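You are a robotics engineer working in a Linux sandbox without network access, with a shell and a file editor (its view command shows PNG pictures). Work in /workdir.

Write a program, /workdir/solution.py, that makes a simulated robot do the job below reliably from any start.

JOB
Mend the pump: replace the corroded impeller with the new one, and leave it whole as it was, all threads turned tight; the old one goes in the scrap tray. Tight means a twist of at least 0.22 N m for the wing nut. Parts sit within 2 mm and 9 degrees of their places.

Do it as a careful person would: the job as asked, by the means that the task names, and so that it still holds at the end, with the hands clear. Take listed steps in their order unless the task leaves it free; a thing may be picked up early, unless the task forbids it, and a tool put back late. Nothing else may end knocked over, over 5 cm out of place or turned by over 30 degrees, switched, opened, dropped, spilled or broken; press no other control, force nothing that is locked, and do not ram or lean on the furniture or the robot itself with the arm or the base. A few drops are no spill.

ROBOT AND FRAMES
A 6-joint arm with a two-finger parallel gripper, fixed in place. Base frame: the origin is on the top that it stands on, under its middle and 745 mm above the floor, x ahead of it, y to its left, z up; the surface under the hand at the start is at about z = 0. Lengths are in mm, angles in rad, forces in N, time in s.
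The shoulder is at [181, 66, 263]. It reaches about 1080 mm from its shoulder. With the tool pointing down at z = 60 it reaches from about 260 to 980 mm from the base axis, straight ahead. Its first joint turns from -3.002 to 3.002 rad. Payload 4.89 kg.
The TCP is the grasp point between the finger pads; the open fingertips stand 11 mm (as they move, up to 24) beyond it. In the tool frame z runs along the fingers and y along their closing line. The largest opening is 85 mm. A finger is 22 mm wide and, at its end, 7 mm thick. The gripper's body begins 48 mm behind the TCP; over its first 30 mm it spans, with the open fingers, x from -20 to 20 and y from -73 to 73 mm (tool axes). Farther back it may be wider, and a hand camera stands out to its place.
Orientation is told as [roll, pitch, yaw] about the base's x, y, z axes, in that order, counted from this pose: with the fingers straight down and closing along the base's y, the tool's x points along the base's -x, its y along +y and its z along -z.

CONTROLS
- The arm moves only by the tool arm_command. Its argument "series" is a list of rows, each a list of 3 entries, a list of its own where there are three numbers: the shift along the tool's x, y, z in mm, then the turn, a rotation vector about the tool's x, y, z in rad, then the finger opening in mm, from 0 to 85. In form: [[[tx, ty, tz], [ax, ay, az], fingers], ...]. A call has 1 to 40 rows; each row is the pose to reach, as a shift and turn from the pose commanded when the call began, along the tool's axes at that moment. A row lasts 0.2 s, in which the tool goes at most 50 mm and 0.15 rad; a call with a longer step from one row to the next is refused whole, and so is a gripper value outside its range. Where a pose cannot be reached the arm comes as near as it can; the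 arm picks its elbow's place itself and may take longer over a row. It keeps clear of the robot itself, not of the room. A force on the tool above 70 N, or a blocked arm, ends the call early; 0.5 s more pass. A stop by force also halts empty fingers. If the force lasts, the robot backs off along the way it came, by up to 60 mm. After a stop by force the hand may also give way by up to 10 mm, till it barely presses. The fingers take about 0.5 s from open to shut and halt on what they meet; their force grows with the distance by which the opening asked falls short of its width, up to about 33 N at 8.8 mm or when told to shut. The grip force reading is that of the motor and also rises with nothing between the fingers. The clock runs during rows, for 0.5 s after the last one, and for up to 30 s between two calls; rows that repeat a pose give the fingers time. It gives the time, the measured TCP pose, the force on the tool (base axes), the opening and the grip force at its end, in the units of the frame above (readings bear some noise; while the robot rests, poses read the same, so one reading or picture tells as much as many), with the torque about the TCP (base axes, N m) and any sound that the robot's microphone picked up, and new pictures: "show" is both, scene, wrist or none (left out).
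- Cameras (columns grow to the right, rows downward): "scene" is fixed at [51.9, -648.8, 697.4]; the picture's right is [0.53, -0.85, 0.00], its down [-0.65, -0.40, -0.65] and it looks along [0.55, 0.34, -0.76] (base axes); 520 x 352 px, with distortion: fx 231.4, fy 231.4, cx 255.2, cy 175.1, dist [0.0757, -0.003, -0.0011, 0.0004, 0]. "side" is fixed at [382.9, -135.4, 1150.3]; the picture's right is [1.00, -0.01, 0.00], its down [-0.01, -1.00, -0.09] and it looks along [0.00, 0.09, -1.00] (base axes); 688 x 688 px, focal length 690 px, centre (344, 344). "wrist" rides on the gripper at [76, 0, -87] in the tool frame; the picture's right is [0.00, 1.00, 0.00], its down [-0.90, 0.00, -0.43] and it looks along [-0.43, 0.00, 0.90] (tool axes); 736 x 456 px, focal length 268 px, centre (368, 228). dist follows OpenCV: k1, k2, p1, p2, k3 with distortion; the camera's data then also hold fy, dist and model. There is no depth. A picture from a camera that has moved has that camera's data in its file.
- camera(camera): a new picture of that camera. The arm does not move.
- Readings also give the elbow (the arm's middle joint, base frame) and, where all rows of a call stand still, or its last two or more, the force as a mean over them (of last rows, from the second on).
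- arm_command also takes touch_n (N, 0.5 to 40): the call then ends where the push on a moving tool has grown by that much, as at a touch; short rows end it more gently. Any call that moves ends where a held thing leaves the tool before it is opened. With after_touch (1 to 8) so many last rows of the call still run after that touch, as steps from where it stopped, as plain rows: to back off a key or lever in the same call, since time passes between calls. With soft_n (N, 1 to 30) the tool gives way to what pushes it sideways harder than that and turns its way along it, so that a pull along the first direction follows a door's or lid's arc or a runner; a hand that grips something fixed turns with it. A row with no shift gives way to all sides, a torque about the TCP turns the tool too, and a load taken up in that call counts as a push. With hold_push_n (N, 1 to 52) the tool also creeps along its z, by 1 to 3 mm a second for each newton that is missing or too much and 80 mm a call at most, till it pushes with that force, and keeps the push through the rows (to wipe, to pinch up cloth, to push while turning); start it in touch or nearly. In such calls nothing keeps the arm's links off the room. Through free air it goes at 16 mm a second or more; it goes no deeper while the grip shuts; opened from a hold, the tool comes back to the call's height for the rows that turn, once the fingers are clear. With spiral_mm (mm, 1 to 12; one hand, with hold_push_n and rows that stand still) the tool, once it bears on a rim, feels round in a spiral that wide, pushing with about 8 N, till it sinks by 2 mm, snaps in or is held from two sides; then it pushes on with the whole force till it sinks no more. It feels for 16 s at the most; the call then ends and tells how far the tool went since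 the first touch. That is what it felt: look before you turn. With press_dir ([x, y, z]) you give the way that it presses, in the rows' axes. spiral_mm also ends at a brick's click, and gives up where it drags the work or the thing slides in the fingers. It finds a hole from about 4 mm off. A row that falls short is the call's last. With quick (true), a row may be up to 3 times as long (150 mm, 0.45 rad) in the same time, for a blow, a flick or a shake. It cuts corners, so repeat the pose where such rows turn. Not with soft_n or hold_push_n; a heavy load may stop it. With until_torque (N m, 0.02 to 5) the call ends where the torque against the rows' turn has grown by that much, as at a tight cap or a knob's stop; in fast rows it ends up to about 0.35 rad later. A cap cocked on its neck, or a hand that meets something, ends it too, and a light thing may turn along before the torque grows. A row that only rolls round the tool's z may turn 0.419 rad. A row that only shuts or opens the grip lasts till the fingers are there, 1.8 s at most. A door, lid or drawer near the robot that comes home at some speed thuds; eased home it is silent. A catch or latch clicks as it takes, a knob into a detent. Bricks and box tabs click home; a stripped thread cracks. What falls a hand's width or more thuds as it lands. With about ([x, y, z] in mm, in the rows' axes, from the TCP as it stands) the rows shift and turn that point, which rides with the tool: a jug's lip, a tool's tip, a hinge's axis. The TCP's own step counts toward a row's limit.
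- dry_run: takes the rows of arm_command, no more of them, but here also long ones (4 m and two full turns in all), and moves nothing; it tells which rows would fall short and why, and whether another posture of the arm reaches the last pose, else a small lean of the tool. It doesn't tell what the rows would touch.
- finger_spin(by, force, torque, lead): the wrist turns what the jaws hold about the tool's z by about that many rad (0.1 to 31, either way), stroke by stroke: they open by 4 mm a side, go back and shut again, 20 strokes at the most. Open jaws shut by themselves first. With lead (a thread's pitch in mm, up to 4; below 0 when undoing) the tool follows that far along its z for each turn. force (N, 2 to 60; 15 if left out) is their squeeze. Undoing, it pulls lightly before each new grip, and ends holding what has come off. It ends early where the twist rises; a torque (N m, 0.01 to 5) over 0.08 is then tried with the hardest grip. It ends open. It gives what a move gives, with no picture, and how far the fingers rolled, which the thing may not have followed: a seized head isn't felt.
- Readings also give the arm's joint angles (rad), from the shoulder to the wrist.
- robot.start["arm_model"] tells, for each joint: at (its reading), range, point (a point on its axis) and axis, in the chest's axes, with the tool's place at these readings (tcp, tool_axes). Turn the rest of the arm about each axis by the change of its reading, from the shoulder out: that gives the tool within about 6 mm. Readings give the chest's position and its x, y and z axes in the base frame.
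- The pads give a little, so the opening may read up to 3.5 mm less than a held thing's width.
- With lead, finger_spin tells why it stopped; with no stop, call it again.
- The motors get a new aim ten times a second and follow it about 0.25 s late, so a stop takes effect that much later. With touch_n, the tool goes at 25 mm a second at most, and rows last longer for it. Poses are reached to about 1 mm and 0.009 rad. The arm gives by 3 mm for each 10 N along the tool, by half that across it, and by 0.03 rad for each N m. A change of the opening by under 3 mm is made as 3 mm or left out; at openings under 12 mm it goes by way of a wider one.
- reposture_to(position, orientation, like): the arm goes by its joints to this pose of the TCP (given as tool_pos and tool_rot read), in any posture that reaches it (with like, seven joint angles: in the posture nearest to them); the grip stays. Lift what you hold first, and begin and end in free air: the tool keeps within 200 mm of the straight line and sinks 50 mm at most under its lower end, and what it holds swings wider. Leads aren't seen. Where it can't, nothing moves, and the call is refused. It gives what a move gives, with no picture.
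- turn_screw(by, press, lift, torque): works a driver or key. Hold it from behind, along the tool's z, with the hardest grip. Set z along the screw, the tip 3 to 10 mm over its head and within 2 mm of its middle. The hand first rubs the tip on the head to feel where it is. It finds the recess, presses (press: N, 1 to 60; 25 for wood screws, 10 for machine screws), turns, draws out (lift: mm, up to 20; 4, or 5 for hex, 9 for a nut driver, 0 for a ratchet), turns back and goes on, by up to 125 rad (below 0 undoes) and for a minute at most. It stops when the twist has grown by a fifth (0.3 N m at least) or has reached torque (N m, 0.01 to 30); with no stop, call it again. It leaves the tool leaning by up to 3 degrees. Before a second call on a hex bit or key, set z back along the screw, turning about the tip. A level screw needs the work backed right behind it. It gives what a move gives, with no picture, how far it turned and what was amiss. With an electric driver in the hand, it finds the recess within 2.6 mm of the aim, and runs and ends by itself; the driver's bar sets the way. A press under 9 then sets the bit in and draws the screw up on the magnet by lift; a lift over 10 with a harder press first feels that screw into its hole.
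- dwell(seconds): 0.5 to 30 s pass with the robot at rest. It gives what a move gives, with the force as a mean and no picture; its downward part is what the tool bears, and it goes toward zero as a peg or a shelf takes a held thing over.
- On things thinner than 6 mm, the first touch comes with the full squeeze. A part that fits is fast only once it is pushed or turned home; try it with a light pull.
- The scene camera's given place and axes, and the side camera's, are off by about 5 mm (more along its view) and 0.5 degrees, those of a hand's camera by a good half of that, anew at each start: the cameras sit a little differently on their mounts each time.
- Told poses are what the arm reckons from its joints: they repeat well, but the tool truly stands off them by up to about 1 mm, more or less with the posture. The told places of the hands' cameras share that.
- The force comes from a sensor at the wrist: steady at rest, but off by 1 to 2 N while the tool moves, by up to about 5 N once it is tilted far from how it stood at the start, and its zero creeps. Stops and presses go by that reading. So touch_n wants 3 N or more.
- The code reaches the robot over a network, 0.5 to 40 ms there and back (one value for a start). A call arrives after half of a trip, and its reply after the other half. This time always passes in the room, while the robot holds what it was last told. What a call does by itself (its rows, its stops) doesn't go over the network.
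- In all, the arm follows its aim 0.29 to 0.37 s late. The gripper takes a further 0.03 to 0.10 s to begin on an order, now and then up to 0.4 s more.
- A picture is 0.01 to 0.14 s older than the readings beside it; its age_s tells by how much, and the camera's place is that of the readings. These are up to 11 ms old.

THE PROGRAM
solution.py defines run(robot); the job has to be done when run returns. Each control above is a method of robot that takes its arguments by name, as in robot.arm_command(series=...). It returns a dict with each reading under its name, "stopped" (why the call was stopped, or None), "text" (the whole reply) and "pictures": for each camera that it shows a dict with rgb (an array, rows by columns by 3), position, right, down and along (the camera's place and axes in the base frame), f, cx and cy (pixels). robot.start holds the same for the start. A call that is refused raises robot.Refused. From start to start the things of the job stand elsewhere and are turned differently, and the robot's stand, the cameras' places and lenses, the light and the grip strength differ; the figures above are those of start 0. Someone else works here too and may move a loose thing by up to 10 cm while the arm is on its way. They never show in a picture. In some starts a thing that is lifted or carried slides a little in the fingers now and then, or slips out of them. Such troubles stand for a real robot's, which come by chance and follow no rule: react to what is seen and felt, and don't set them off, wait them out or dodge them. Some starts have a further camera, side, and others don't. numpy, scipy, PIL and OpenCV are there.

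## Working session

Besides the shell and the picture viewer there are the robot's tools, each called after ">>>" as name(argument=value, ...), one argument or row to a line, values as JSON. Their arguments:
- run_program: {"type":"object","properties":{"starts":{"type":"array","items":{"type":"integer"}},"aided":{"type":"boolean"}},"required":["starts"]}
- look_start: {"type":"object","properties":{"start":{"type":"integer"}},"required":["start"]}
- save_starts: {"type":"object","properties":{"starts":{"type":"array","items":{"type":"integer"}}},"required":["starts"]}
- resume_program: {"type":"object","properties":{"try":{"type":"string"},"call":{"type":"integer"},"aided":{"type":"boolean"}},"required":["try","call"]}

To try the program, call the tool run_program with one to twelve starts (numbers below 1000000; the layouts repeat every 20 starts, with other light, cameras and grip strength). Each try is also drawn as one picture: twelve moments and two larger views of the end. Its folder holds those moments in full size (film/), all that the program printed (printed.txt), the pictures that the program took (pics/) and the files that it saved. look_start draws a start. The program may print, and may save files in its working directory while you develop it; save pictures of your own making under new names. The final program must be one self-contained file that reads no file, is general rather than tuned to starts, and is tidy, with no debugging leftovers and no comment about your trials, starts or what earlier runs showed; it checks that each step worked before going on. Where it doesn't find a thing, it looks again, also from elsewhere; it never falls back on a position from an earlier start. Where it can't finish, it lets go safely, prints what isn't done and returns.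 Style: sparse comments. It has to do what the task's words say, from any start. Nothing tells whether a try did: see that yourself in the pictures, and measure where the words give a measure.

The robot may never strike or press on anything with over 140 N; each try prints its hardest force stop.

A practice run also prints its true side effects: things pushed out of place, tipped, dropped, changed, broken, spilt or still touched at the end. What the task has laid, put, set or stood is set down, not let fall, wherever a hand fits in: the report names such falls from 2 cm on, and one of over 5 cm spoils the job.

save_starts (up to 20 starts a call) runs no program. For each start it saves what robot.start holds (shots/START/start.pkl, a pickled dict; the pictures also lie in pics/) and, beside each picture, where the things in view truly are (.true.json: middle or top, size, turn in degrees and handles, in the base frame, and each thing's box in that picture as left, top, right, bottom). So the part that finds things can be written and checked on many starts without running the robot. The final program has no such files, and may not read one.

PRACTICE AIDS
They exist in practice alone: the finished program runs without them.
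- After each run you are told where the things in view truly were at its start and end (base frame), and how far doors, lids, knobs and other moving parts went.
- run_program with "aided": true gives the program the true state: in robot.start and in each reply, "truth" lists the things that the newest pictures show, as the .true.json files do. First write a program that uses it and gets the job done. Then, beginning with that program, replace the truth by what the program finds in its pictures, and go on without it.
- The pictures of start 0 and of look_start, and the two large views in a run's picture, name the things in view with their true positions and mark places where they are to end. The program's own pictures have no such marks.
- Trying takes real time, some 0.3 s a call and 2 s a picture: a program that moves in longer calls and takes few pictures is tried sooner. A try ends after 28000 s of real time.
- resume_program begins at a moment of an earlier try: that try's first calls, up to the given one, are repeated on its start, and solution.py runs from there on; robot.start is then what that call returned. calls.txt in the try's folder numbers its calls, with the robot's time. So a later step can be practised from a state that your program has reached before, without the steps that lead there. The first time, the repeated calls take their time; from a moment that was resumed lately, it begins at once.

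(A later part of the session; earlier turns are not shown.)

```bash
cd /workdir && sed -n 1,420p dev/job.py
```

```text
class Stud:
    """A stud, and the stroke of the wrist that the arm can make over it."""

    def __init__(self, foot, arm):
        self.foot, self.lean = foot, np.zeros(3)
        self.low, self.high = arm.neutral(foot) - PI / 2, arm.neutral(foot) + PI / 2
        self.least = self.low - 1.2

    @property
    def opening(self):
        """A stroke of under half a turn leaves the wings askew to the next grip, which then turns them on."""
        return 17 + 22 * math.sin(PI - self.high + self.low)

    def pose(self, yaw, z, grip):
        return Pose(at(self.foot, z - 20), yaw, grip, self.lean).backed(20)

    def give_way(self, force):
        """A side force after a stroke shows that the wrist turned beside the stud."""
        self.foot = self.foot + 0.06 * at(force, 0).clip(-8, 8)

    def bears(self, nut):
        return nut.place.tilt < 0.1 and apart(nut.place.pos, self.foot) < 4 and nut.place.pos[2] > NUT_SEAT - 4

    def regrip(self, pose, yaw, z):
        way = [pose.but(grip=17), self.pose(pose.yaw, z + 16, 17), self.pose(yaw, z + 16, 17),
               self.pose(yaw, z + 16, self.opening), self.pose(yaw, z, self.opening), self.pose(yaw, z, 0)]
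        return [p for p in way for _ in range(2)] + way[-1:]


class Job:
    TIGHT = 0.36

    def __init__(self, robot):
        self.robot, self.arm = robot, Arm(robot)
        self.tint, self.mount = wood_tint(robot.start["pictures"]["wrist"]), np.zeros(6)
        self.nuts = [Nut("first wing nut"), Nut("second wing nut")]
        self.cover, self.tray = Cover("cover"), Tray("scrap tray")
        self.old, self.new = Impeller("corroded impeller", "green"), Impeller("new impeller", "brass")
        self.things = self.nuts + [self.cover, self.tray, self.old, self.new]
        self.bench = Bench(Place([0, 0, -1000], np.eye(3)), self.things, self.arm)
        self.held, self.studs, self.idle = None, [], 0.0

    # Moving and looking

    def move(self, *poses, **options):
        done = self.arm.move(*poses, **options)
        thing = self.held
        if thing and (self.arm.width < 2 or "left the tool" in (self.arm.last["stopped"] or "")):
            self.held = None
            self.robot.dwell(seconds=2)
            thing.place = Place(thing.in_hand.carried(self.arm.now).pos, np.eye(3))
            raise Missed(f"the {thing.name} slipped out")
        return done

    def plan(self, goal, *then):
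        """A clear way to the goal as (poses up and across, poses down), or None. Corners are repeated."""
        self.arm.trim()
        bench, here, load = self.bench, self.arm.cmd, self.held
        out, entry = bench.way_out(here, load), bench.way_out(goal, load)
        if any(map(bench.fouls, (goal, *then))) or any(bench.rise(bench.shape(p, load), 2, load) > 0 for p in entry):
            return None
        for line in self.arm.lines([here, *out][-1], [goal, *entry][-1]):
            way = bench.lifted(line, load)
            if way and self.arm.reaches(*out[-1:], *way, *entry[-1:], goal, *then):
                return out[-1:] * 2 + way[:1] + way + way[-1:], entry[-1:] * 2 + [goal] * 2
            if way and self.arm.hopeless:
                break
        return None

    def follow(self, way, show=None):
        """Where the end lies near clutter, the hand feels its way down."""
        across, down = way
        if self.bench.crowding(self.bench.shape(down[-1], self.held), 50):
            done = self.move(*across, step=35) and self.move(*down, step=5, touch_n=8, show=show)
        else:
            done = self.move(*across, *down, step=35, show=show)
        if not done:
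            self.move(self.arm.cmd.raised(30))
            raise Missed("the way was blocked")

    def go(self, goal, show=None):
        way = self.plan(goal)
        if way is not None:
            self.follow(way, show)
        return way is not None

    def view(self):
        if "wrist" not in (self.arm.last.get("pictures") or {}):
            self.move(self.arm.cmd, show="wrist")
        hand = self.arm.now.but(grip=self.arm.width)
        return View(self.arm.last["pictures"]["wrist"], self.tint, self.mount, hand, self.arm.body(hand))

    def look(self, point, z, yaw, back=40):
        pose = Pose(at(point, z) + back * heading(yaw), yaw, 0 if self.held else 85)
        return [self.view()] if self.go(pose, "wrist") else []

    def look_round(self, point, z):
        middle = self.arm.neutral(point)
        turns = sorted((-1.9, 0, 1.9), reverse=self.arm.cmd.yaw > middle)
        return [view for d in turns for view in self.look(point, z, middle + d)]

    def look_closely(self, point, thing, looks):
        """Views from sides that lie well apart; others for each look that has gone before."""
        views, eyes = [], []
        options = self.bench.viewpoints(point, thing)[:50]
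        options = options[4 * looks:] + options[:4 * looks]
        for gap, wanted in ((95, 3), (50, 2)):
            for pose, eye in options:
                if len(views) < wanted and all(apart(eye, other) > gap for other in eyes) and self.go(pose, "wrist"):
                    views.append(self.view())
                    eyes.append(eye)
        return views

    # Finding things

    def pump_guesses(self):
        start = self.robot.start
        yield from find_pump([View(p, wood_tint(p), hand=self.arm.cmd if name == "wrist" else None)
                              for name, p in start["pictures"].items()])
        for angle in (-1.2, -0.7, -0.2):
            point = 440 * heading(angle)
            yield from find_pump(self.look(point, 450, self.arm.neutral(point)))[:1]

    def survey(self):
        for guess in self.pump_guesses():
            views = self.look(guess, 400, self.arm.neutral(guess))
            if views:
                self.tint = wood_tint(views[0].picture, guess)
                score, top = find_ring([self.view()], at(guess, COVER_SEAT + 52), 90)
                if score > 0.2:
                    break
        else:
            raise Trouble("the pump wasn't found")
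        wide, near = self.look_round(top, 400), []
        middle = self.arm.neutral(top)
        sign = 1 if self.arm.cmd.yaw > middle else -1
        for d, z, back in ((1.6, 260, 76), (0.8, 300, 6), (0, 240, 66), (-0.8, 300, 76), (-1.6, 260, 16)):
            near += self.look(top, z, middle + sign * d, back)
        if len(wide) < 2 or len(near) < 3:
            raise Missed("the pump can't be seen from enough sides")
        self.mount, top, share = calibrate(wide + near, top)
        for view in wide + near:
            view.mount = self.mount
        cover = self.cover.rough(near + wide, Place(at(top, COVER_SEAT), np.eye(3)))
        if share < 0.5 or cover is None:
            raise Missed("the cover wasn't made out")
        nuts = [nut.refit(near, Place(cover([u, 0, NUT_SEAT - COVER_SEAT]), np.eye(3)))
                for nut, u in zip(self.nuts, (STUD, -STUD))]
        if None in nuts or abs(apart(nuts[0].pos, nuts[1].pos) - 2 * STUD) > 4:
            raise Missed("the wing nuts weren't made out")

        pump = Place(at(top, 0), rz(bearing(nuts[0].pos - nuts[1].pos)))
        self.bench = Bench(pump, self.things, self.arm)
        self.cover.seen(Place(pump([0, 0, COVER_SEAT]), pump.axes))
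        self.old.seen(Place(pump([0, 0, IMPELLER_SEAT]), pump.axes))
        for nut, place in zip(self.nuts, nuts):
            nut.seen(place)
        self.studs = [Stud(place.pos, self.arm) for place in nuts]
        for thing in (self.tray, self.new):
            for point in self.bench.candidates(thing, wide):
                view = max(wide, key=lambda v: thing.signs(v, point[None])[0])
                place = thing.refit([view], Place(at(point, 0), np.eye(3))) if point[2] < 40 else None
                if place is not None:
                    thing.seen(place)
                    break
        self.bench.chart(wide)
        for stud in self.studs:
            self.find_stroke(stud)

    def sweeps(self, thing):
        """Sets of views: of where the thing was last, of the pump and the nooks at its foot, and all round it."""
        pump = self.bench.pump
        for centre in ([] if thing.place is None else [thing.place.pos] * 2) + [pump.pos]:
            yield self.look_round(centre, 330)
        for point in pump(BOLTS) if isinstance(thing, Nut) else []:
            yield self.look_closely(point, thing, 0)
        for centre in np.vstack([circle(240, 0, 6, pump.pos), circle(420, 0, 10, pump.pos)]):
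            if self.bench.lookup(self.bench.bare, centre):
                yield self.look_round(centre, 330)

    def search(self, thing):
        tried, thing.lost = [], True
        for views in filter(None, self.sweeps(thing)):
            self.bench.chart(views)
            for point in self.bench.candidates(thing, views, tried):
                looks = sum(apart(point, other) < 15 for other in tried)
                if looks < 3:
                    tried.append(point)
                    close = self.look_closely(point, thing, looks + len(thing.failed))
                    place = thing.examine(close, point, self.bench, 0.04 * looks) if len(close) > 1 else None
                    if place is not None and self.bench.plausible(thing, place):
                        return thing.seen(place)
        raise Trouble(f"the {thing.name} wasn't found")

    def still_there(self, thing, slack, trusted=False):
        """Takes the thing's place from the newest picture; False if it has moved by more than slack,
        or if it isn't made out and its place isn't trusted."""
        before, place = thing.place, thing.refit([self.view()], thing.place)
        if place is None:
            thing.lost = not trusted
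            return trusted
        thing.seen(place)
        moved = apart(place([0, 0, thing.middle]), before([0, 0, thing.middle]))
        turned = 0 if isinstance(thing, Impeller) else abs(wrap(swing(before, place), PI))
        return moved < slack and turned < slack / 20

    # Taking and setting down

    def take(self, thing):
        """Grips the thing where it lies."""
        just_found = thing.lost or thing.guessed
        if just_found:
            self.search(thing)
        for grasp in grasps(thing, self.bench):
            way = self.plan(grasp.pose.backed(65), grasp.pose)
            if way is not None:
                break
        else:
            if thing.light and thing.place.pos[2] < 60:
                self.drag(thing)
            thing.lost = True
            raise Missed(f"the {thing.name} lay out of the fingers' reach")
        self.follow(way, "wrist")
        there, self.idle = self.still_there(thing, 12, just_found), self.arm.force[2]
        for back, slack in ((25, 3), (0, 2)):
            if there:
                pose = grasp.pose.backed(back).raised(4 * grasp.low)
                there = self.move(pose.backed(15), pose, pose, step=5, touch_n=5, show="wrist")
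                there = (grasp.kind != "plain" or self.still_there(thing, slack, just_found)) and there
        if there:
            self.close_on(thing, grasp)
        if self.held is None:
            if there or self.arm.halted:
                thing.failed.append(grasp)
                thing.lost = thing.lost or just_found or len(thing.failed) > 1
            self.arm.grip(grasp.pose.grip)
            self.move(self.arm.cmd.backed(40))
            raise Missed(f"the {thing.name} wasn't where it had been seen")

    def drag(self, thing):
        """Draws the thing out of a corner."""
        for pose, end in drags(thing, self.bench)[:60]:
            way = self.plan(pose.backed(65), pose, end)
            if way is not None:
                self.follow(way)
                if self.move(pose.raised(6), step=5, touch_n=5) and not self.move(pose.raised(-5), step=1, touch_n=3):
                    self.move(end.raised(self.arm.now.pos[2] - pose.pos[2] - 3), step=2, touch_n=15)
                self.move(self.arm.cmd.raised(5).backed(50), step=8)
                return

    def close_on(self, thing, grasp):
        pose = grasp.pose
        if grasp.low:
            if not self.move(pose.raised(3), pose.raised(-6), step=1, touch_n=3):
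                growth = (fingertip(grasp.width) - fingertip(pose.grip)) * -pose.axes[2, 2]
                pose = pose.but(pos=at(pose.pos, self.arm.now.pos[2] + growth + 0.7))
        self.arm.settle(pose)
        width = self.arm.grip(0)
        if abs(width - grasp.width) > (2.5 if grasp.kind == "plain" else 5):
            if not (thing.light and 2.5 < width < pose.grip - 3):
                return
            grasp.kind = "rough"
        self.hold(thing, grasp)

    def hold(self, thing, grasp):
        """Notes how the thing sits in the hand: the pads centre it and set it square to their closing line."""
        place = thing.place.within(self.arm.now)
        if grasp.kind != "rough":
            axis = place.axes[:, 2]
            square_on = turn(np.cross(axis, axis * [1, 0, 1]) / np.linalg.norm(axis * [1, 0, 1]))
            centre = place([0, 0, thing.middle]) * [1, 0, 1]
            place = Place(centre - thing.middle * square_on @ axis, square_on @ place.axes)
        thing.in_hand, thing.grasp, thing.grip = place, grasp, self.arm.width
        thing.lost, thing.failed, self.held = True, [], thing

    def lift(self):
        thing, here = self.held, self.arm.cmd
        if thing.grasp.kind == "rough":
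            free = self.move(here.raised(5), here.raised(5).backed(20), step=4, touch_n=12)
            self.move(*[self.arm.cmd] * 3)
            if not free or self.idle - self.arm.force[2] > thing.weight + 1.6:
                self.move(here.raised(1), step=4)
                self.release()
                self.move(self.arm.cmd.backed(50), step=10)
                thing.failed.append(thing.grasp)
                raise Missed(f"the fingers hold something other than the {thing.name}")
        if thing.grasp.kind != "loose":
            here = self.arm.cmd.raised(25 if here.pos[2] > 150 else 8)
            self.move(here, here.backed(50 * np.linalg.norm(here.lean)), step=6)
            return
        # It swings down under the pads as they rise. Leaning away from its neck drags it nearer to the plumb.
        grasp, place = thing.grasp, thing.in_hand.carried(here)
        lever = place([0, 0, grasp.handle.pinch[2]]) - place(grasp.handle.pinch)
        hanging = Rotation.align_vectors([-UP, here.but(lean=(0, 0, 0)).axes[:, 1]], [lever, here.axes[:, 1]])[0]
        axes = hanging.as_matrix() @ place.axes
        grasp.lean = math.copysign(0.33, axes[:, 2] @ heading(here.yaw))
        top = here.but(pos=here.pos + at(lever, 125), lean=(0, 0, 0))
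        leant = top.but(lean=leaning(top.yaw, grasp.lean))
        self.move(here.but(pos=here.pos + at(0.15 * lever, 55)), top, top, leant, leant, step=5)
        pinch = thing.in_hand.carried(self.arm.cmd)(grasp.handle.pinch)
        thing.in_hand = Place(pinch - axes @ grasp.handle.pinch, axes).within(self.arm.cmd)

    def release(self):
        thing, self.held = self.held, None
        self.arm.grip(min(85, thing.grip + 18))

    def roll_down(self, pose, roll):
        """Swings the held thing down about its toe. While the hand passes over the toe, it has to press it hard."""
        thing = self.held
        if thing.grasp.kind == "loose":
            steep = [p for p in roll if p.pos[2] > 0.8 * pose.pos[2]]
            sunk = self.arm.now.pos[2] - pose.pos[2]
            self.move(*[p.raised(sunk) for p in steep], step=6, hold_push_n=12)
            pose, roll = steep[-1], roll[len(steep):]
        fading = np.linspace(self.arm.now.pos[2] - pose.pos[2], 0, len(roll))
        self.move(*[p.raised(dz) for p, dz in zip(roll, fading)], step=4, touch_n=20)
        if self.arm.now.pos[2] > roll[-1].pos[2] + 25:
            self.move(self.arm.cmd.but(pos=at(self.arm.cmd.pos, pose.pos[2] + 50)), step=8)
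            raise Missed(f"the {thing.name} wouldn't lie down")

    def set_down(self, foot, upright=True):
        """Sets the held thing down on foot; False if no pose there can be reached."""
        thing = self.held
        for pose, roll, end in setdowns(thing, foot, self.bench, upright)[:8]:
            clear = [pose, *roll][-1].backed(35)
            way = self.plan(pose.raised(20), pose, *roll[-1:], clear, clear.raised(90))
            if way is not None:
                break
        else:
            return False
        self.follow(way)
        self.move(pose.raised(-16), step=2, touch_n=3)
        if self.arm.now.pos[2] > pose.pos[2] + (16 if roll else 10):
            self.move(pose.raised(45))
            self.bench.bar(foot)
            raise Missed(f"something is in the way of the {thing.name}")
        if roll:
            self.roll_down(pose, roll)
        self.release()
        stood = Place(at(end([0, 0, thing.middle]), foot[2]), rz(end.yaw))
        thing.seen(stood if end.tilt < 0.6 else end, guessed=thing.grasp.kind != "plain")
        self.move(self.arm.cmd.backed(35), self.arm.cmd.backed(35), step=8)
        return True

    def park(self):
        thing = self.held
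        if not any(self.set_down(spot) for spot in self.bench.spots(thing, self.arm.cmd.pos)):
            raise Trouble(f"there is no room for the {thing.name}")

    def fetch(self, thing):
        """Ends with the thing lifted in the plain grasp."""
        for _ in range(5):
            if self.held:
                self.park()
            self.take(thing)
            self.lift()
            if thing.grasp.kind == "plain":
                return
        raise Missed(f"the {thing.name} couldn't be stood up")

    # The threads

    def find_stroke(self, stud):
        """Close to its own shoulder the arm may have to lean a little and make do with shorter strokes."""
        z = stud.foot[2] + Nut.hold
        ends = [stud.pose(stud.low, z, 17), stud.pose(stud.high, z, 17), stud.pose(stud.high, z + 24, 17)]
        if self.plan(stud.pose(stud.low, z + 24, 17), *ends):
            if not self.plan(ends[0].raised(24), ends[0], stud.pose(stud.least, z, 0)):
                stud.least = stud.low
            return
        middle, pump = self.arm.neutral(stud.foot), self.bench.pump.pos
        self.go(Pose(at(2 * pump - stud.foot, 280), middle, 17))
        yaws = middle + np.linspace(-self.arm.ROLL, self.arm.ROLL, 27)
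        for lean in (0, 0.03, 0.06, 0.09):
            stud.lean = lean * heading(bearing(stud.foot - self.arm.pivot) + PI / 2)
            clear = [self.arm.reaches(self.arm.cmd.but(yaw=y), stud.pose(y, z + 30, 34), stud.pose(y, z, 34))
                     for y in yaws]
            runs, count = ndimage.label(clear)
            run = max((yaws[runs == i + 1] for i in range(count)), key=len, default=yaws[:1])
            if run[-1] - run[0] > 2.2:
                stud.low, stud.high = run[0], min(run[-1], run[0] + PI)
                stud.least = stud.low
                return
        raise Trouble("the arm can't turn a wing nut there")

    def over_nut(self, nut, stud):
        """Hovers over a nut on its stud and takes its place from there; gives the yaw for gripping it."""
        for _ in range(2):
            yaw = stud.low + (nut.place.yaw - stud.low) % PI
            yaw = yaw if yaw < stud.high else stud.low
            if not self.go(stud.pose(yaw, nut.place.pos[2] + 62, stud.opening), "wrist"):
                raise Trouble(f"the {nut.name} is out of reach")
            if self.still_there(nut, 1.5):
                return yaw
        raise Missed(f"the {nut.name} isn't on its stud")

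    def caught(self, pose):
        """A light pull from the pose tells whether the thread holds the nut."""
        self.move(*[pose.raised(4.5)] * 3)
        return self.arm.force[2] < self.idle - 5

    def unscrew(self, nut, stud):
        yaw = self.over_nut(nut, stud)
        stud.foot = at(nut.place.pos, NUT_SEAT)
        z, self.idle = nut.place.pos[2] + nut.hold, self.arm.force[2]
        self.arm.settle(stud.pose(yaw, z + 20, stud.opening))
        way = [stud.pose(yaw, z, 0)] * 3
        if self.move(stud.pose(yaw, z, stud.opening), step=5, touch_n=6):
            for _ in range(26):
                z += (stud.high - yaw) / (2 * PI)
                self.arm.move(*way, stud.pose(stud.high, z, 0), *[stud.pose(stud.high, z + 2.5, 0)] * 3)
                if not 2 < self.arm.width < 8:
                    break
                stud.give_way(self.arm.force)
                if self.arm.force[2] > self.idle - 2.5 and not self.caught(stud.pose(stud.high, z, 0)):
                    nut.place = Place(self.arm.now.backed(-nut.hold).pos, rz(self.arm.now.yaw))
                    return self.hold(nut, Grasp(nut, self.arm.cmd))
                way, yaw = stud.regrip(self.arm.cmd, stud.low, z), stud.high - PI
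```

```bash
cd /workdir && sed -n 421,900p dev/job.py
```

```text
        self.arm.grip(20)
        self.move(self.arm.cmd.raised(30))
        nut.lost = True
        raise Missed(f"the {nut.name} didn't come off")

    def take_off(self, nut, stud):
        if self.held is None:
            if nut.lost:
                self.search(nut)
            if stud.bears(nut):
                self.unscrew(nut, stud)
            else:
                self.take(nut)
            self.lift()
        self.park()

    def start_thread(self, nut, stud):
        self.fetch(nut)
        offset = nut.in_hand.pos * [1, 0, 0]

        def holding(yaw, z):
            pose = stud.pose(yaw, z, 0)
            return pose.but(pos=pose.pos - pose.axes @ offset)

        tip = stud.foot[2] + 11 + nut.hold
        if not self.go(holding(stud.high, tip + 12)):
            raise Trouble("the stud is out of reach")
        for spiral in (4, 6):
            self.arm.settle(holding(stud.high, tip + 7))
            self.idle = self.arm.force[2]
            self.move(self.arm.cmd, self.arm.cmd, hold_push_n=8, spiral_mm=spiral)
            now = self.arm.now
            if "two sides" in (self.arm.last["stopped"] or "") and tip - 8 < now.pos[2] < tip + 3:
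                offset = offset if apart(now.pos, holding(stud.high, tip).pos) < 1 else (
                    (stud.pose(stud.high, now.pos[2], 0).pos - now.pos) @ now.axes * [1, 1, 0])
                z = now.pos[2] - 0.7
                self.move(holding(stud.high, z), holding(stud.low, z - 0.5))
                if self.caught(holding(stud.low, z)):
                    self.held = None
                    nut.seen(Place(stud.foot + 5.2 * UP, rz(stud.low)))
                    return
            self.move(self.arm.cmd.but(pos=at(self.arm.cmd.pos, tip + 12)), step=6)
        raise Missed(f"the {nut.name} didn't catch its thread")

    def tighten(self, nut, stud):
        z, snug = nut.place.pos[2] + nut.hold, False
        seat = stud.foot[2] + nut.hold
        for _ in range(22):
            self.arm.move(*stud.regrip(self.arm.cmd, stud.high, z))
            if self.arm.width < 2:
                raise Trouble(f"the {nut.name} has left its stud")
            z = max(z - 0.5, seat)
            snug = snug or self.arm.last["torque"][2] > 0.15 or not self.arm.move(
                self.arm.cmd, stud.pose(stud.low, z, 0), until_torque=0.15)
            while snug and self.arm.cmd.yaw > stud.least + 0.01:
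                pose = stud.pose(max(stud.least, self.arm.cmd.yaw - 0.07), z, 0)
                self.arm.move(pose, pose)
                if self.arm.last["torque"][2] > self.TIGHT:
                    self.arm.grip(20)
                    self.move(*[stud.pose(self.arm.cmd.yaw, seat + 26, 20)] * 2, show="wrist")
                    nut.seen(Place(stud.foot, rz(self.arm.cmd.yaw)))
                    if not self.still_there(nut, 2.5):
                        raise Trouble(f"the {nut.name} is tight but not down on the cover")
                    return
        raise Trouble(f"the {nut.name} didn't get tight")

    # The parts

    def lift_cover(self):
        if self.held is None:
            on_pump = not self.cover.lost and self.cover.place.pos[2] > 100
            self.take(self.cover)
            if on_pump and self.cover.twist is None:
                self.cover.twist = PI * round(wrap(self.arm.cmd.yaw - self.cover.place.yaw) / PI)
            self.lift()
        self.park()

    def scrap(self):
        old, tray = self.old, self.tray
        if self.held is None:
            if tray.lost:
                self.search(tray)
            self.take(old)
            self.lift()
        for _ in range(4):
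            yaw = self.arm.neutral(tray.place.pos)
            if self.look(tray.place.pos, 130, yaw, 60) and self.still_there(tray, 6) or tray.lost:
                break
        if tray.lost:
            self.park()
            raise Missed("the scrap tray has gone")
        if not self.set_down(tray.place([0, 0, 4]), upright=False):
            raise Trouble("the scrap tray is out of reach")
        self.move(*[self.arm.cmd.raised(40)] * 2, show="wrist")
        if not (self.still_there(tray, 100) and self.still_there(old, 30) and self.scrapped()):
            raise Missed("the corroded impeller isn't in the tray")

    def scrapped(self):
        return bool((np.abs(self.tray.place.local(self.old.place.pos)[:2]) < [26, 36]).all())

    def gauge(self, thing):
        """Takes the held thing's place in the hand from the newest picture."""
        now = self.arm.now
        freedom = np.array(thing.play)
        guess = thing.in_hand

        def project(x, view, points):
            return view.project(guess.nudged(x).carried(now)(points))
        change, share = fit_outline([self.view()], thing.edges, project, freedom, (10, 5, 3, 2))
        if share < thing.least:
            raise Missed(f"the {thing.name} has shifted in the fingers")
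        thing.in_hand = guess.nudged(change)

    def fit(self, thing, z, symmetry, push):
        """Puts the thing on its seat at height z on the pump."""
        self.fetch(thing)
        seat = Place(self.bench.pump([0, 0, z]), self.bench.pump.axes)

        def seated(yaw):
            yaw += wrap(seat.yaw - thing.in_hand.carried(Pose(seat.pos, yaw, 0)).yaw, symmetry)
            return Pose(seat.pos - attitude(yaw, np.zeros(3)) @ thing.in_hand.pos, yaw, 0)

        middle = self.arm.neutral(seat.pos)
        for yaw in sorted(self.arm.yaws(seat.pos, seated(middle).yaw, symmetry), key=lambda y: abs(y - middle)):
            way = self.plan(seated(yaw).raised(32), seated(yaw))
            if way is not None:
                break
        else:
            raise Trouble(f"the {thing.name} can't be brought to its seat")
        self.follow(way, "wrist")
        for _ in range(3):
            self.gauge(thing)
            pose = seated(yaw)
            self.arm.settle(pose.raised(28))
            self.move(pose.raised(-6), step=2, touch_n=push)
            if 12 < self.arm.now.pos[2] - pose.pos[2] < 26:
                self.move(self.arm.cmd, self.arm.cmd, hold_push_n=10, spiral_mm=3)
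            if 1.5 < self.arm.now.pos[2] - pose.pos[2] < 12:
                self.move(self.arm.cmd.but(pos=at(self.arm.cmd.pos, pose.pos[2] - 6)), step=1, touch_n=15)
            if self.arm.now.pos[2] - pose.pos[2] < 4:
                break
            self.move(pose.but(pos=at(self.arm.now.pos, pose.pos[2] + 32)), *[pose.raised(32)] * 2, step=6,
                      show="wrist")
        else:
            raise Missed(f"the {thing.name} didn't go home")
        self.release()
        thing.seen(seat)
        self.move(*[self.arm.cmd.raised(36)] * 2, step=10, show="wrist")
        if not self.still_there(thing, 2):
            thing.lost = True
            raise Missed(f"the {thing.name} doesn't sit right")

    # The whole

    def persist(self, step, *args):
        for _ in range(10):
            try:
                return step(*args)
            except Missed as miss:
                print("Trying again:", miss)
                reason = miss
        raise Trouble(reason)

    def screw_on(self, nut, stud):
        self.persist(self.start_thread, nut, stud)
        self.tighten(nut, stud)

    def steps(self):
        yield "finding the pump", lambda: self.persist(self.survey)
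        for i, nut in enumerate(self.nuts):
            yield f"taking off the {nut.name}", lambda i=i: self.persist(self.take_off, self.nuts[i], self.studs[i])
        yield "lifting off the cover", lambda: self.persist(self.lift_cover)
        yield "scrapping the corroded impeller", lambda: self.persist(self.scrap)
        yield "fitting the new impeller", lambda: self.persist(self.fit, self.new, IMPELLER_SEAT, PI / 2, 4)
        yield "fitting the cover", lambda: self.persist(self.fit, self.cover, COVER_SEAT, 2 * PI, 6)
        for i, nut in list(enumerate(self.nuts))[::-1]:
            yield f"screwing on the {nut.name}", lambda i=i: self.screw_on(self.nuts[i], self.studs[i])

    def withdraw(self):
        try:
            if self.held:
                self.park()
        except (Missed, Trouble):
            if self.held:
                self.arm.move(self.arm.cmd.but(pos=at(self.arm.cmd.pos, 20)), step=3, touch_n=3)
        self.held = None
        self.arm.grip(min(85, self.arm.width + 18))
        self.arm.move(self.arm.cmd.backed(30), step=5, touch_n=10)
        here = self.arm.cmd
        across, down = self.plan(here.but(pos=at(here.pos, 330), lean=(0, 0, 0))) or ([], [here.raised(60)])
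        self.arm.move(*across, *down, touch_n=15)


def run(robot):
    job = Job(robot)
    steps = list(job.steps())
    for i, (_, step) in enumerate(steps):
        try:
            step()
        except (Trouble, Missed, robot.Refused) as trouble:
            print(f"Stopped: {trouble}. Not done: {', '.join(name for name, _ in steps[i:])}.")
            break
    else:
        print("The pump is mended.")
    job.withdraw()
```

```bash
cd /workdir && sed -n 60,170p dev/plan.py
```

```text
        bodies = [(self.pump, PUMP), (Place(self.pump([0, 0, FLANGE_FOOT]), self.pump.axes), FLANGE)]
        bodies += [t.body for t in self.things if t is not skip and not t.lost]
        for place, solids in bodies:
            flat = ((points - place.pos) @ rz(place.yaw))[..., :2]
            near = np.abs(flat).max(-1) < 95 + margin
            if under:
                near &= points[..., 2] > place.pos[2] - 30 - margin
            flat, highest = flat[near], top[near]
            for x, y, half_x, half_y, radius, height in solids:
                out = np.abs(flat - [x, y]) - [half_x, half_y]
                beyond = np.linalg.norm(out.clip(0), axis=-1) + np.minimum(out.max(-1), 0)
                highest = np.maximum(highest, (beyond <= radius + margin) * (place.pos[2] + height))
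            top[near] = highest
        return top

    def shape(self, pose, load=None):
        points = hand_points(round(pose.grip if load is None else load.grip))
        if load is not None:
            points = np.vstack([points, load.in_hand(load.points)])
        return np.vstack([pose.pos + points @ pose.axes.T, self.links(pose)])

    def links(self, pose):
        return (self.arm.links(pose)[:-4, None] + self.LINK).reshape(-1, 3)

    def fouls(self, pose):
        """Whether the arm behind the hand would touch anything."""
        links = self.links(pose)
        return self.rise(links, 0) > 8 or self.walled(links) > 0

    def walled(self, points):
        """How far the points get into the wall. It is taken to stand at the table's edge behind the pump."""
        return max(0.0, self.pump.local(points)[:, 1].max() - self.wall + 30)

    def rise(self, points, margin, skip=None, under=True):
        """How far the points would have to go up to be clear; below 0 if they are."""
        return float((self.top(points, margin, skip, under) - points[:, 2]).max())

    def way_out(self, pose, load=None):
        """Poses that back along the fingers till nothing stands over the hand."""
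        way = [pose]
        while len(way) < 10 and self.rise(self.shape(way[-1], load), 6, load, False) > 0:
            way.append(way[-1].backed(15))
        return way[1:] if np.linalg.norm(pose.lean) > 0.1 else []

    def crowding(self, points, margin=0.0):
        return float(((self.lookup(self.leeway, points) <= margin) & (points[:, 2] < self.TALL)).mean())

    def bother(self, points, pose, skip):
        """A cost for how near the upper part of the hand and the arm come to anything."""
        upper = points[points[:, 2] > pose.pos[2]]
        return (sum(0.3 * (self.rise(upper, margin, skip) > 0) for margin in (6, 10, 18, 30))
                + 30 * self.crowding(points) + sum(1.5 * bool(self.crowding(points, margin)) for margin in (0, 30)))

    def lifted(self, line, load):
        """The way along the line, raised over everything."""
        poses = line[:1]
        for a, b in zip(line, line[1:]):
            change = abs(b.yaw - a.yaw) + 2 * np.linalg.norm(b.lean - a.lean)
            n = math.ceil(max(np.linalg.norm(a.pos - b.pos) / 40, change / 0.45))
            poses += [a.toward(b, (i + 1) / n) for i in range(n)]
        floor = 55 if apart(line[0].pos, line[-1].pos) > 40 else 0
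        heights, wall = [], self.walled(self.shape(line[0], load))
        for pose in poses:
            points = self.shape(pose, load)
            if self.walled(points) > wall:
                return None
            rise = max(self.rise(points, 14, load, False), floor - points[:, 2].min())
            if floor and self.crowding(points):
                rise = max(rise, self.TALL - points[:, 2].min())
            heights.append(pose.pos[2] + max(0, rise + 8))
        heights = ndimage.maximum_filter1d(heights, 3, mode="nearest")
        heights = np.minimum(np.maximum.accumulate(heights), np.maximum.accumulate(heights[::-1])[::-1])
        way = [pose.but(pos=at(pose.pos, z), grip=line[-1].grip) for pose, z in zip(poses, heights)]
        way[0] = way[0].but(grip=line[0].grip)
        return way

    def spots(self, thing, near):
        """Free places on the table, the best first: with room all round, and well away from edges and clutter."""
        free = self.bare & ~self.barred & (self.top(self.points, 0, thing) == 0)
        room, safety = (ndimage.distance_transform_edt(m) * self.CELL for m in (free, self.table & ~self.clutter))
        reach, from_pump, way = (np.linalg.norm((self.points - p)[..., :2], axis=-1) for p in (0, self.pump.pos, near))
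        score = (200 + room.clip(0, 110 + 0.4 * thing.radius) + 0.8 * safety.clip(0, 220)
                 + 0.8 * from_pump.clip(0, 240) - 0.25 * way)
        allowed = (room > thing.radius + 12) & (from_pump > 190) & (reach > 400) & (reach < 830)
        return [point for _, point in peaks(score * allowed, self.points, 0, 45, 12)]

    def bar(self, point):
        self.barred = self.barred | (np.linalg.norm((self.points - point)[..., :2], axis=-1) < 30)

    def plausible(self, thing, place):
        if self.lookup(self.bulk, place.pos) or isinstance(thing, Cover) and place.pos[2] > 100 and place.tilt > 1.2:
            return False
        alike = [t for t in self.things if type(t) is Nut is type(thing) and t is not thing and not t.lost]
        return -6 < place([0, 0, thing.middle])[2] < 240 and all(apart(t.centre, place.pos) > 12 for t in alike)

    def layers(self, skip):
        """Two charts of heights: below all that overhangs, and on top of it."""
        return [self.top(self.points, 0, skip, under) for under in (True, False)]

    def in_sight(self, eye, points, layers):
        """Whether the eye sees each point past all that stands in the charts."""
        free = points[..., 2] < eye[2] - 20
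        for height in np.arange(points[..., 2].min(), min(eye[2], 210), 4):
            along = ((height - points[..., 2:]) / (eye[2] - points[..., 2:])).clip(0, 1)
            passing = points + along * (eye - points)
            free &= self.lookup(layers[int(height > FLANGE_FOOT)], passing) < passing[..., 2]
        return free

    def unhidden(self, view, z, skip):
        """For each pixel, whether it sees down to the height z."""
        eye = view.origin
```

```bash
cd /workdir && cat dev/parts.py
```

```text
def nut_faces():
    """The wing nut as quads that run anticlockwise seen from outside."""
    quads = []
    section = [(7.5, 0), (7.3, 11), (3.6, 11), (3.6, 0)]
    for low, high in zip(section, section[1:] + section[:1]):
        a, b = circle(*low, 16), circle(*high, 16)
        quads += list(np.stack([a, np.roll(a, -1, 0), np.roll(b, -1, 0), b], 1))
    wing = np.array([(7, 0, 1.5), (16, 0, 9), (17, 0, 19), (13.5, 0, 22), (9, 0, 20), (6, 0, 11)], float)
    a, b = wing - [0, 2, 0], wing + [0, 2, 0]
    sides = [a[[0, 1, 2, 3]], a[[0, 3, 4, 5]], b[[3, 2, 1, 0]], b[[5, 4, 3, 0]]]
    sides += list(np.stack([b, np.roll(b, -1, 0), np.roll(a, -1, 0), a], 1)[:5])
    quads = np.array(quads + sides + [q * [-1, -1, 1] for q in sides])
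    normals = np.cross(quads[:, 2] - quads[:, 0], quads[:, 3] - quads[:, 1])
    return quads, normals / np.linalg.norm(normals, axis=1)[:, None]


def drum(radius, low, high, centre=(0, 0)):
    return np.vstack([circle(radius, z, 10 + int(radius / 3), centre) for z in (low, high)])


def attitudes(spins):
    return [rz(a) @ turn([tilt, 0, 0]) @ rz(spin - a) for tilt in np.radians([0, 25, 50, 72, 92, 115, 135, 158, 180])
            for a in np.linspace(0, 2 * PI, 1 + int(17 * math.sin(tilt)), endpoint=False) for spin in spins]


def best_spin(place, period, score):
    return max((Place(place.pos, place.axes @ rz(spin)) for spin in np.arange(0, period, 0.02)), key=score)


class Patch:
    """The part of a picture round a thing, for comparing with drawings of it."""

    def __init__(self, thing, view, point):
        self.thing, self.view, self.zoom = thing, view, min(1.0, 25 / thing.radius)
        self.scale = self.zoom * view.picture["f"] / max(60.0, (point - view.origin) @ view.camera()[1][2])
        self.unit = self.scale * thing.radius
        half = int(1.82 * self.unit) + 3
        self.corner, self.size = np.round(self.zoom * view.project(point)) - half, (2 * half + 1,) * 2
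        warp = np.float32([[self.zoom, 0, -self.corner[0]], [0, self.zoom, -self.corner[1]]])
        self.shown, self.clear = (cv2.warpAffine(cv2.GaussianBlur(m, (0, 0), 0.6 / self.zoom - 0.5), warp, self.size)
                                  for m in (thing.material(view) * view.clear, view.clear))

    def draw(self, place):
        canvas = np.zeros(3 * np.array(self.size), np.uint8)
        self.thing.paint(canvas, place, self.view.origin, lambda points: np.round(
            ((self.zoom * self.view.project(points) - self.corner) * 3 + 1) * 16).astype(np.int32))
        small = cv2.resize(canvas, self.size, interpolation=cv2.INTER_AREA)
        return cv2.GaussianBlur(small.astype(np.float32) / 255, (0, 0), 0.8)

    def likeness(self, place):
        """How well a drawing of the thing at that place agrees, and the share of it that is in sight."""
        drawn = self.draw(place)
        weight = self.clear * cv2.GaussianBlur(drawn, (0, 0), 0.18 * self.unit).clip(0, 0.02)
        total = weight.sum() + 1e-6
        a, b = (m - (m * weight).sum() / total for m in (drawn, self.shown))
        agreement = (a * b * weight).sum() / math.sqrt((a * a * weight).sum() * (b * b * weight).sum() + 1e-9)
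        return agreement, (drawn * self.clear).sum() / (drawn.sum() + 1e-6)

    def slide(self, place):
        """The best likeness for any small shift of the drawing, and that shift in space."""
        reach = int(0.59 * self.unit) + 1
        drawn = self.draw(place)[reach:-reach, reach:-reach]
        _, best, _, (u, v) = cv2.minMaxLoc(cv2.matchTemplate(self.shown, drawn, cv2.TM_CCOEFF_NORMED))
        return best, np.array([u - reach, v - reach, 0]) @ self.view.camera()[1] / self.scale


class Thing:
    """solids are rounded boxes (x, y, half x, half y, radius, top) about the middle of its foot."""

    def __init__(self, name):
        self.name, self.place, self.lost, self.guessed, self.failed = name, None, True, False, []

    def seen(self, place, guessed=False):
        self.place, self.lost, self.guessed = place, False, guessed

    @property
    def centre(self):
        return self.place([0, 0, self.middle])

    @property
    def body(self):
        return self.place, self.solids

    def signs(self, view, points):
        """How well a patch of its material, within a ring free of it, stands at each point."""
        image, score = self.material(view), np.zeros(points.shape[:-1])
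        some = view.read(cv2.blur(image, (9, 9)), points) > 0.1
        near, (inner, outer) = points[some][:, None], self.blob
        core = np.vstack([circle(inner, 0, 12), circle(0.65 * inner, 0, 6)])
        score[some] = view.read(image, near + core).mean(-1) - view.read(image, near + circle(outer, 0, 16)).mean(-1)
        return score.clip(0)


# A way to grip a part that isn't the plain one. askew bounds the angle between the tool and its axis; cant tips the
# closing line. A "firm" grip can turn it, in a "loose" one it swings, a "rough" one only carries it to a freer place.
Handle = collections.namedtuple("Handle", "yaws pinch depth width askew kind cost cant", defaults=("firm", 0.0, 0.0))


class Part(Thing):
    """A thing to be carried. hold, opening and width belong to its plain grasp; righting is the greatest
    tilt at which it can be set down to end upright; sure is the likeness from which it counts as found."""

    def __init__(self, name):
        super().__init__(name)
        self.grasp, self.in_hand, self.grip = None, None, 0.0

    @property
    def body(self):
        if self.place.tilt < 0.1:
            return self.place, self.solids
        top = self.place(self.points)[:, 2].max()
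        return Place(at(self.centre, 0), np.eye(3)), [(0, 0, 0, 0, self.radius, top)]

    @property
    def light(self):
        return self.weight < 2

    def plain_yaws(self, place):
        return place.yaw, PI

    def about(self, centre, axes):
        return Place(centre - self.middle * axes[:, 2], axes)

    def match(self, views, seeds, free, tries=1, doubt=lambda place: 0):
        """The place at which drawings of it look most like the pictures, and their likeness."""
        centre = np.mean([seed([0, 0, self.middle]) for seed in seeds], 0)
        views = [view for view in views if view.read(view.clear, centre + circle(8, 0, 8)).mean() > 0.7] or views
        patches = [Patch(self, view, centre) for view in views]
        steps = np.diag([math.sqrt(self.radius / 17)] * 3 + [0.08] * 3)[free]

        def rough(seed):
            scores, shifts = zip(*(patch.slide(seed) for patch in patches))
            middle = seed([0, 0, self.middle])
            points = [middle + s if 2 in free else v.onto(middle + s, middle[2]) for v, s in zip(views, shifts)]
            return self.about(np.mean(points, 0), seed.axes), np.mean(scores)

        def polish(guess):
            def unlikeness(x):
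                scores, shares = np.transpose([p.likeness(guess.nudged(x @ steps, self.middle)) for p in patches])
                return -(scores @ shares) / max(shares.sum(), 0.5 * len(patches))
            simplex = np.vstack([np.zeros(len(free)), np.eye(len(free))])
            result = optimize.minimize(unlikeness, simplex[0], method="Nelder-Mead",
                                       options=dict(initial_simplex=simplex, xatol=0.04, fatol=1e-3, maxfev=500))
            return guess.nudged(result.x @ steps, self.middle), -result.fun

        guesses = [place for place, _ in sorted(map(rough, seeds), key=lambda r: -r[1])]
        flipped = [place for place in guesses if place.axes[:, 2] @ guesses[0].axes[:, 2] < -0.5]
        overturned = [place for place in guesses if place.tilt > 3]
        guesses = guesses[:tries] + flipped[:tries // 3] + overturned[:tries // 4]
        return max(map(polish, guesses), key=lambda r: r[1] - doubt(r[0]))

    def refit(self, views, place):
        """Its place if it has at most been shifted and turned on its level, else None."""
        turns = PI / 12 * (np.arange(12) if place.tilt < 0.1 else np.arange(-2, 3))
        centre = place([0, 0, self.middle])
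        place, score = self.match(views, [self.about(centre, rz(a) @ place.axes) for a in turns], [0, 1, 5])
        return place if score > 0.68 else None

    def marks(self, views, place):
        """From 0 to 1, how well its inner features bear out the place."""
        return 0.0

    def examine(self, views, centre, bench, grace):
        """Its place in any attitude near centre, or None. grace lowers the likeness that is asked for."""
        def doubt(place):
            points = place(self.points)
            unsupported = max(bench.rise(points, -4, self), -bench.rise(points, 4, self))
            missed = sum(grasp.start.axes[:, 2] @ place.axes[:, 2] > 0.8 for grasp in self.failed)
            return 0.005 * np.clip(unsupported - 4, 0, 12) + 0.02 * missed - 0.1 * self.marks(views, place)

        def resting(place):
            return Place(place.pos + np.clip(bench.rise(place(self.points), -4, self), -20, 20) * UP, place.axes)

        for view in views:
            view.clear = view.clear * bench.unhidden(view, centre[2] - self.middle + 6, self)
        reach = np.full(3, 12 + 0.7 * self.radius)
        points = centre + box_points(-reach, reach, reach[0] / 10)
        points = points[points[:, 2] > 4]
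        centre = points[np.prod([self.signs(view, points) for view in views], 0).argmax()]
        seeds = [resting(self.about(centre, axes)) for axes in attitudes(self.spins)]
        free, _ = self.match(views, seeds, list(range(6)), 7, doubt)
        centre, spins = free([0, 0, self.middle]), np.r_[self.spins, self.spins[1:] - np.diff(self.spins) / 2]
        free, score = self.match(views, [self.about(centre, free.axes @ rz(s)) for s in spins], list(range(6)), 2, doubt)
        flat, flat_score = self.match(views, [self.about(centre, rz(s)) for s in spins], [0, 1, 2, 5])
        place = flat if free.tilt < 0.14 or flat_score - doubt(flat) > score - doubt(free) - 0.02 else free
        if max(score, flat_score) + 0.1 * self.marks(views, place) < self.sure - grace:
            return None
        sunk = bench.rise(place(self.points), -2, self)
        return Place(place.pos + sunk * (abs(sunk) < 4) * UP, place.axes)


class Nut(Part):
    quads, normals = nut_faces()
    solids = [(0, 0, 0, 0, 18, 22)]
    points = np.unique(np.vstack([quads, (quads + np.roll(quads, 1, 1)) / 2]).reshape(-1, 3).round(2), axis=0)
    radius, middle, blob, spins = 17, 9.0, (6.5, 27), np.arange(8) * PI / 8
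    hold, opening, width, weight, righting, sure = 36.0, 22, 4, 0.2, 0.5, 0.72

    def material(self, view):
        return view.steel

    def paint(self, canvas, place, eye, pixels):
        """Steel looks grey where it mirrors the room, not the table."""
        quads, normals = place(self.quads), self.normals @ place.axes.T
        sight = quads.mean(1) - eye
        far = np.linalg.norm(sight, axis=1)
        facing = (sight * normals).sum(1) / far
        shade = 0.25 + 0.75 * ramp(sight[:, 2] / far - 2 * facing * normals[:, 2], -0.45, 0.15)
        corners = pixels(quads)
        for i in np.argsort(-far):
            if facing[i] < 0:
                cv2.fillConvexPoly(canvas, corners[i], int(255 * shade[i]), cv2.LINE_8, 4)

    def handles(self):
        x, y, _ = self.place.axes.T
        if abs(y[2]) < 0.65:
            yield Handle(bearing(y) + PI / 2 + np.array([0, -0.3, 0.3, -0.6, 0.6]), (0, 0, 6.5), 4, 15, (0, 2.3))
        if abs(x[2]) < 0.45:
            yield Handle([bearing(x) + PI / 2], (0, 0, 14), 4 + 17 * abs(x[2]), 33, (0, 2.3), cost=0.5)


ON_A_LEVEL = (5, 5, 0.01, 1e-4, 1e-4, 0.2)


class Round(Part):
    """A part made of convex pieces, with a round neck to grip."""

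    def paint(self, canvas, place, eye, pixels):
        for piece in self.pieces:
            cv2.fillConvexPoly(canvas, cv2.convexHull(pixels(place(piece))), 255, cv2.LINE_8, 4)

    def level_yaws(self):
        """The yaws at which the fingers close square to its axis."""
        axis = self.place.axes[:, 2]
        return np.arange(12) * PI / 12 if abs(axis[2]) > 0.985 else [bearing(axis)]

    def refit(self, views, place):
        if place.tilt > 0.1:
            return super().refit(views, place)
        guess = self.rough(views, place)
        if guess is not None:
            place, share = fit_place(views, self.edges, guess, ON_A_LEVEL, self.reaches)
            return place if share > self.least else None


class Cover(Round):
    solids = [(0, 0, 0, 0, 46, 19), (0, 0, 0, 0, 30, 22), (0, 0, 0, 0, 20, 52), (0, 0, 68, 0, 12, 10),
              (0, -59, 12, 18, 0, 29)]
    pieces = [drum(46, 0, 17), drum(20, 17, 52), drum(12, 0, 10, (68, 0)), drum(12, 0, 10, (-68, 0)),
              box_points((-68, -10, 0), (68, 10, 10), 50), drum(13, 40, 76, (0, 16)) @ turn([-PI / 2, 0, 0])]
    points = np.vstack(pieces)
    edges = Outline(("warmth", arc(14.8, 52, 40)), ("warmth", arc(12.2, 9.7, 24, (68, 0), (2.1, -2.1))),
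                    ("warmth", arc(12.2, 9.7, 24, (-68, 0), (PI + 2.1, PI - 2.1))))
    radius, middle, blob, spins = 82, 27.0, (38, 100), np.arange(14) * PI / 7
    hold, opening, width, weight, righting, sure = 54.0, 64, 40, 4.7, 0.42, 0.98
    reaches, least, play = (6, 3, 2), 0.45, (3, 0.2, 3, 0.005, 0.005, 0.1)
    twist = None

    def material(self, view):
        shown = np.maximum(view.blue, view.brass)
        return np.maximum(shown, ndimage.binary_erosion(ndimage.binary_fill_holes(shown > 0.5)))

    def plain_yaws(self, place):
        """Once it has come off the pump, it is gripped from the side that served there."""
        return (place.yaw, PI) if self.twist is None else (place.yaw + self.twist, 2 * PI)

    def handles(self):
        """The neck; if that is down, the outlet or a lug, whichever doesn't point at the table."""
        u, v, _ = self.place.axes.T
        if self.place.tilt < 2.2:
            yield Handle(self.level_yaws(), (0, 0, 43), 9, 40, (0, 0.8))
        for pinch, out, across, width, cost in (((0, -62, 16), -v, u, 26, 0), ((68, 0, 5), u, v, 24, 1.5),
                                                ((-68, 0, 5), -u, v, 24, 1.5)):
            if self.place.tilt > 1.2 and out[2] > -0.3 and abs(across[2]) < 0.7:
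                yaw, cant = bearing(across) - PI / 2, math.asin(across[2])
                yield Handle([yaw], pinch, 12, width, (0, PI), "loose", cost + 3 * abs(cant), cant * heading(yaw))

    def marks(self, views, place):
        """The outlet ends in a brass band, and a neck that faces the camera shows its ring."""
        band, ring = place(circle(8, 72, 12, (0, 16)) @ turn([-PI / 2, 0, 0])), place(circle(14, 52, 24))
        sights = [view.origin - ring[0] for view in views]
        rings = [view.read(cv2.dilate(view.brass, np.ones((7, 7))), ring).mean() for view, sight in zip(views, sights)
                 if sight @ place.axes[:, 2] > 0.4 * np.linalg.norm(sight)]
        return float(ramp(max(view.read(view.brass, band).mean() for view in views), 0.1, 0.5)
                     - ramp(max(rings, default=1), 0.4, 0.1))

    def spun(self, views, place):
        """The place turned about its axis till the lugs and the outlet lie where they are seen."""
        lugs = np.vstack([circle(7, 10, 8, (u, 0)) for u in (-68, -55, 55, 68)])
        beside = np.array([(u, v, 10) for u in (-68, -60, 60, 68) for v in (-19, 19)])
        outlet = np.array([(u, v, 27) for u in (-6, 0, 6) for v in (-73, -78)])
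        return best_spin(place, 2 * PI, lambda p: 0.15 * p.axes[:, 0] @ place.axes[:, 0] + sum(
            2 * view.read(view.blue, p(lugs)).mean() - view.read(view.blue, p(beside)).mean()
            + view.read(view.brass, p(outlet)).mean() for view in views))

    def rough(self, views, before):
        score, top = find_ring(views[:1], before([0, 0, 52]), 45)
        return self.spun(views, Place(top - 52 * UP, before.axes)) if score > 0.12 else None

    def examine(self, views, centre, bench, grace):
        """While its ring faces up, that tells more than its outline."""
        score, top = max((find_ring(views, centre + dz * UP, 70) for dz in range(-30, 61, 5)), key=lambda r: r[0])
        ring, share = fit_place(views, RING, Place(top, np.eye(3)), (5, 5, 5, 0.3, 0.3, 1e-4), (6, 4, 3, 2))
        if score > 0.12 and share > 0.5:
            guess = self.spun(views, Place(ring([0, 0, -52]), ring.axes))
            place, share = fit_place(views, self.edges, guess, (5, 5, 5, 0.1, 0.1, 0.1), (8, 6, 3, 2))
            if share > 0.6:
                return place if place.tilt > 0.1 else Place(place([0, 0, 52]) - 52 * UP, rz(place.yaw))
        return super().examine(views, centre, bench, grace)


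class Impeller(Round):
    solids = [(0, 0, 0, 0, 31, 10), (0, 0, 0, 0, 12, 25)]
    pieces = [np.vstack([drum(31, 0, 4), circle(24, 10, 18)]), drum(12, 0, 25)]
    points = np.vstack(pieces + [drum(12, 13, 19)])
    radius, middle, blob, spins = 31, 6.0, (22, 40), np.zeros(1)
    hold, opening, width, weight, righting, sure = 35.5, 46, 24, 1.5, 1.8, 0.85
    reaches, least, play = (4, 2, 1.5), 0.3, (0.12, 0.05, 3, 0.005, 0.005, 0.1)

    def __init__(self, name, colour):
        super().__init__(name)
        self.colour = colour
        rim = (colour, arc(31.2, 4, 40))
        self.rim, self.edges = Outline(rim), Outline(rim, *[("light", edge[::-1]) for edge in square(8.2, 24.4)])

    def material(self, view):
        return cv2.morphologyEx(getattr(view, self.colour), cv2.MORPH_CLOSE, np.ones((7, 7), np.uint8))

    def plain_yaws(self, place):
        return place.yaw, PI / 8

    def handles(self):
        if self.place.tilt < 1.2:
            yield Handle(self.level_yaws(), (0, 0, 19), 5, 24, (0, 0.6))
        else:
            yield Handle(self.level_yaws(), (0, 0, 2), 10, 62, (0, PI))

    def marks(self, views, place):
        """The bore shows dark on whichever face is up."""
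        z = 25 * (place.axes[2, 2] > 0)
        bore, face = (np.array([view.read(view.light, place(circle(r, z, 12))) for view in views]) for r in (2.5, 8.5))
        return float(ramp(1 - bore.mean(1) / (face.min(1) + 1), 0, 0.4).mean())

    def rough(self, views, before):
        view = views[0]
        points = lattice(before([0, 0, self.middle]), 40, 1.5)
        best = peaks(ndimage.gaussian_filter(self.signs(view, points), 3), points, 0.3, 200)
        if not best:
            return None
        guess = Place(at(best[0][1], before.pos[2]), np.eye(3))
        foot = fit_place([view], self.rim, guess, ON_A_LEVEL, (12, 6, 3))[0].pos
        inside, outside = (np.vstack(square(side, 24.4, side / 2 - 3.2)) for side in (6.2, 10.4))
        return best_spin(Place(foot, np.eye(3)), PI / 2, lambda place: (
            view.read(view.light, place(outside)) - view.read(view.light, place(inside))).mean())


class Tray(Thing):
    solids = [(0, 0, 53, 63, 0, 4), (-52, 0, 0, 62, 3.5, 28), (52, 0, 0, 62, 3.5, 28), (0, -62, 52, 0, 3.5, 28),
              (0, 62, 52, 0, 3.5, 28)]
    radius, middle, blob = 85, 20.0, (48, 100)

    def material(self, view):
        return view.red

    def refit(self, views, place):
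        points = lattice(at(place.pos, 26), 190, 2)
        red = np.mean([view.read(view.red, points) for view in views], 0)
        best = (0.0, None)
        for yaw in np.arange(60) * PI / 60:
            beyond = (np.abs(lattice(np.zeros(3), 104, 2) @ rz(yaw))[..., :2] - [56, 66]).max(-1)
            inside, outside = (beyond > -18) & (beyond < 0), (beyond > 0) & (beyond < 15)
            score = spread(red, (inside / inside.sum() - outside / outside.sum()).astype(np.float32))
            if score.max() > best[0]:
                best = (score.max(), Place(at(points.reshape(-1, 3)[score.argmax()], 0), rz(yaw)))
        return best[1] if best[0] > 0.5 else None

    def examine(self, views, centre, bench, grace):
        return self.refit(views, Place(centre, np.eye(3)))
```

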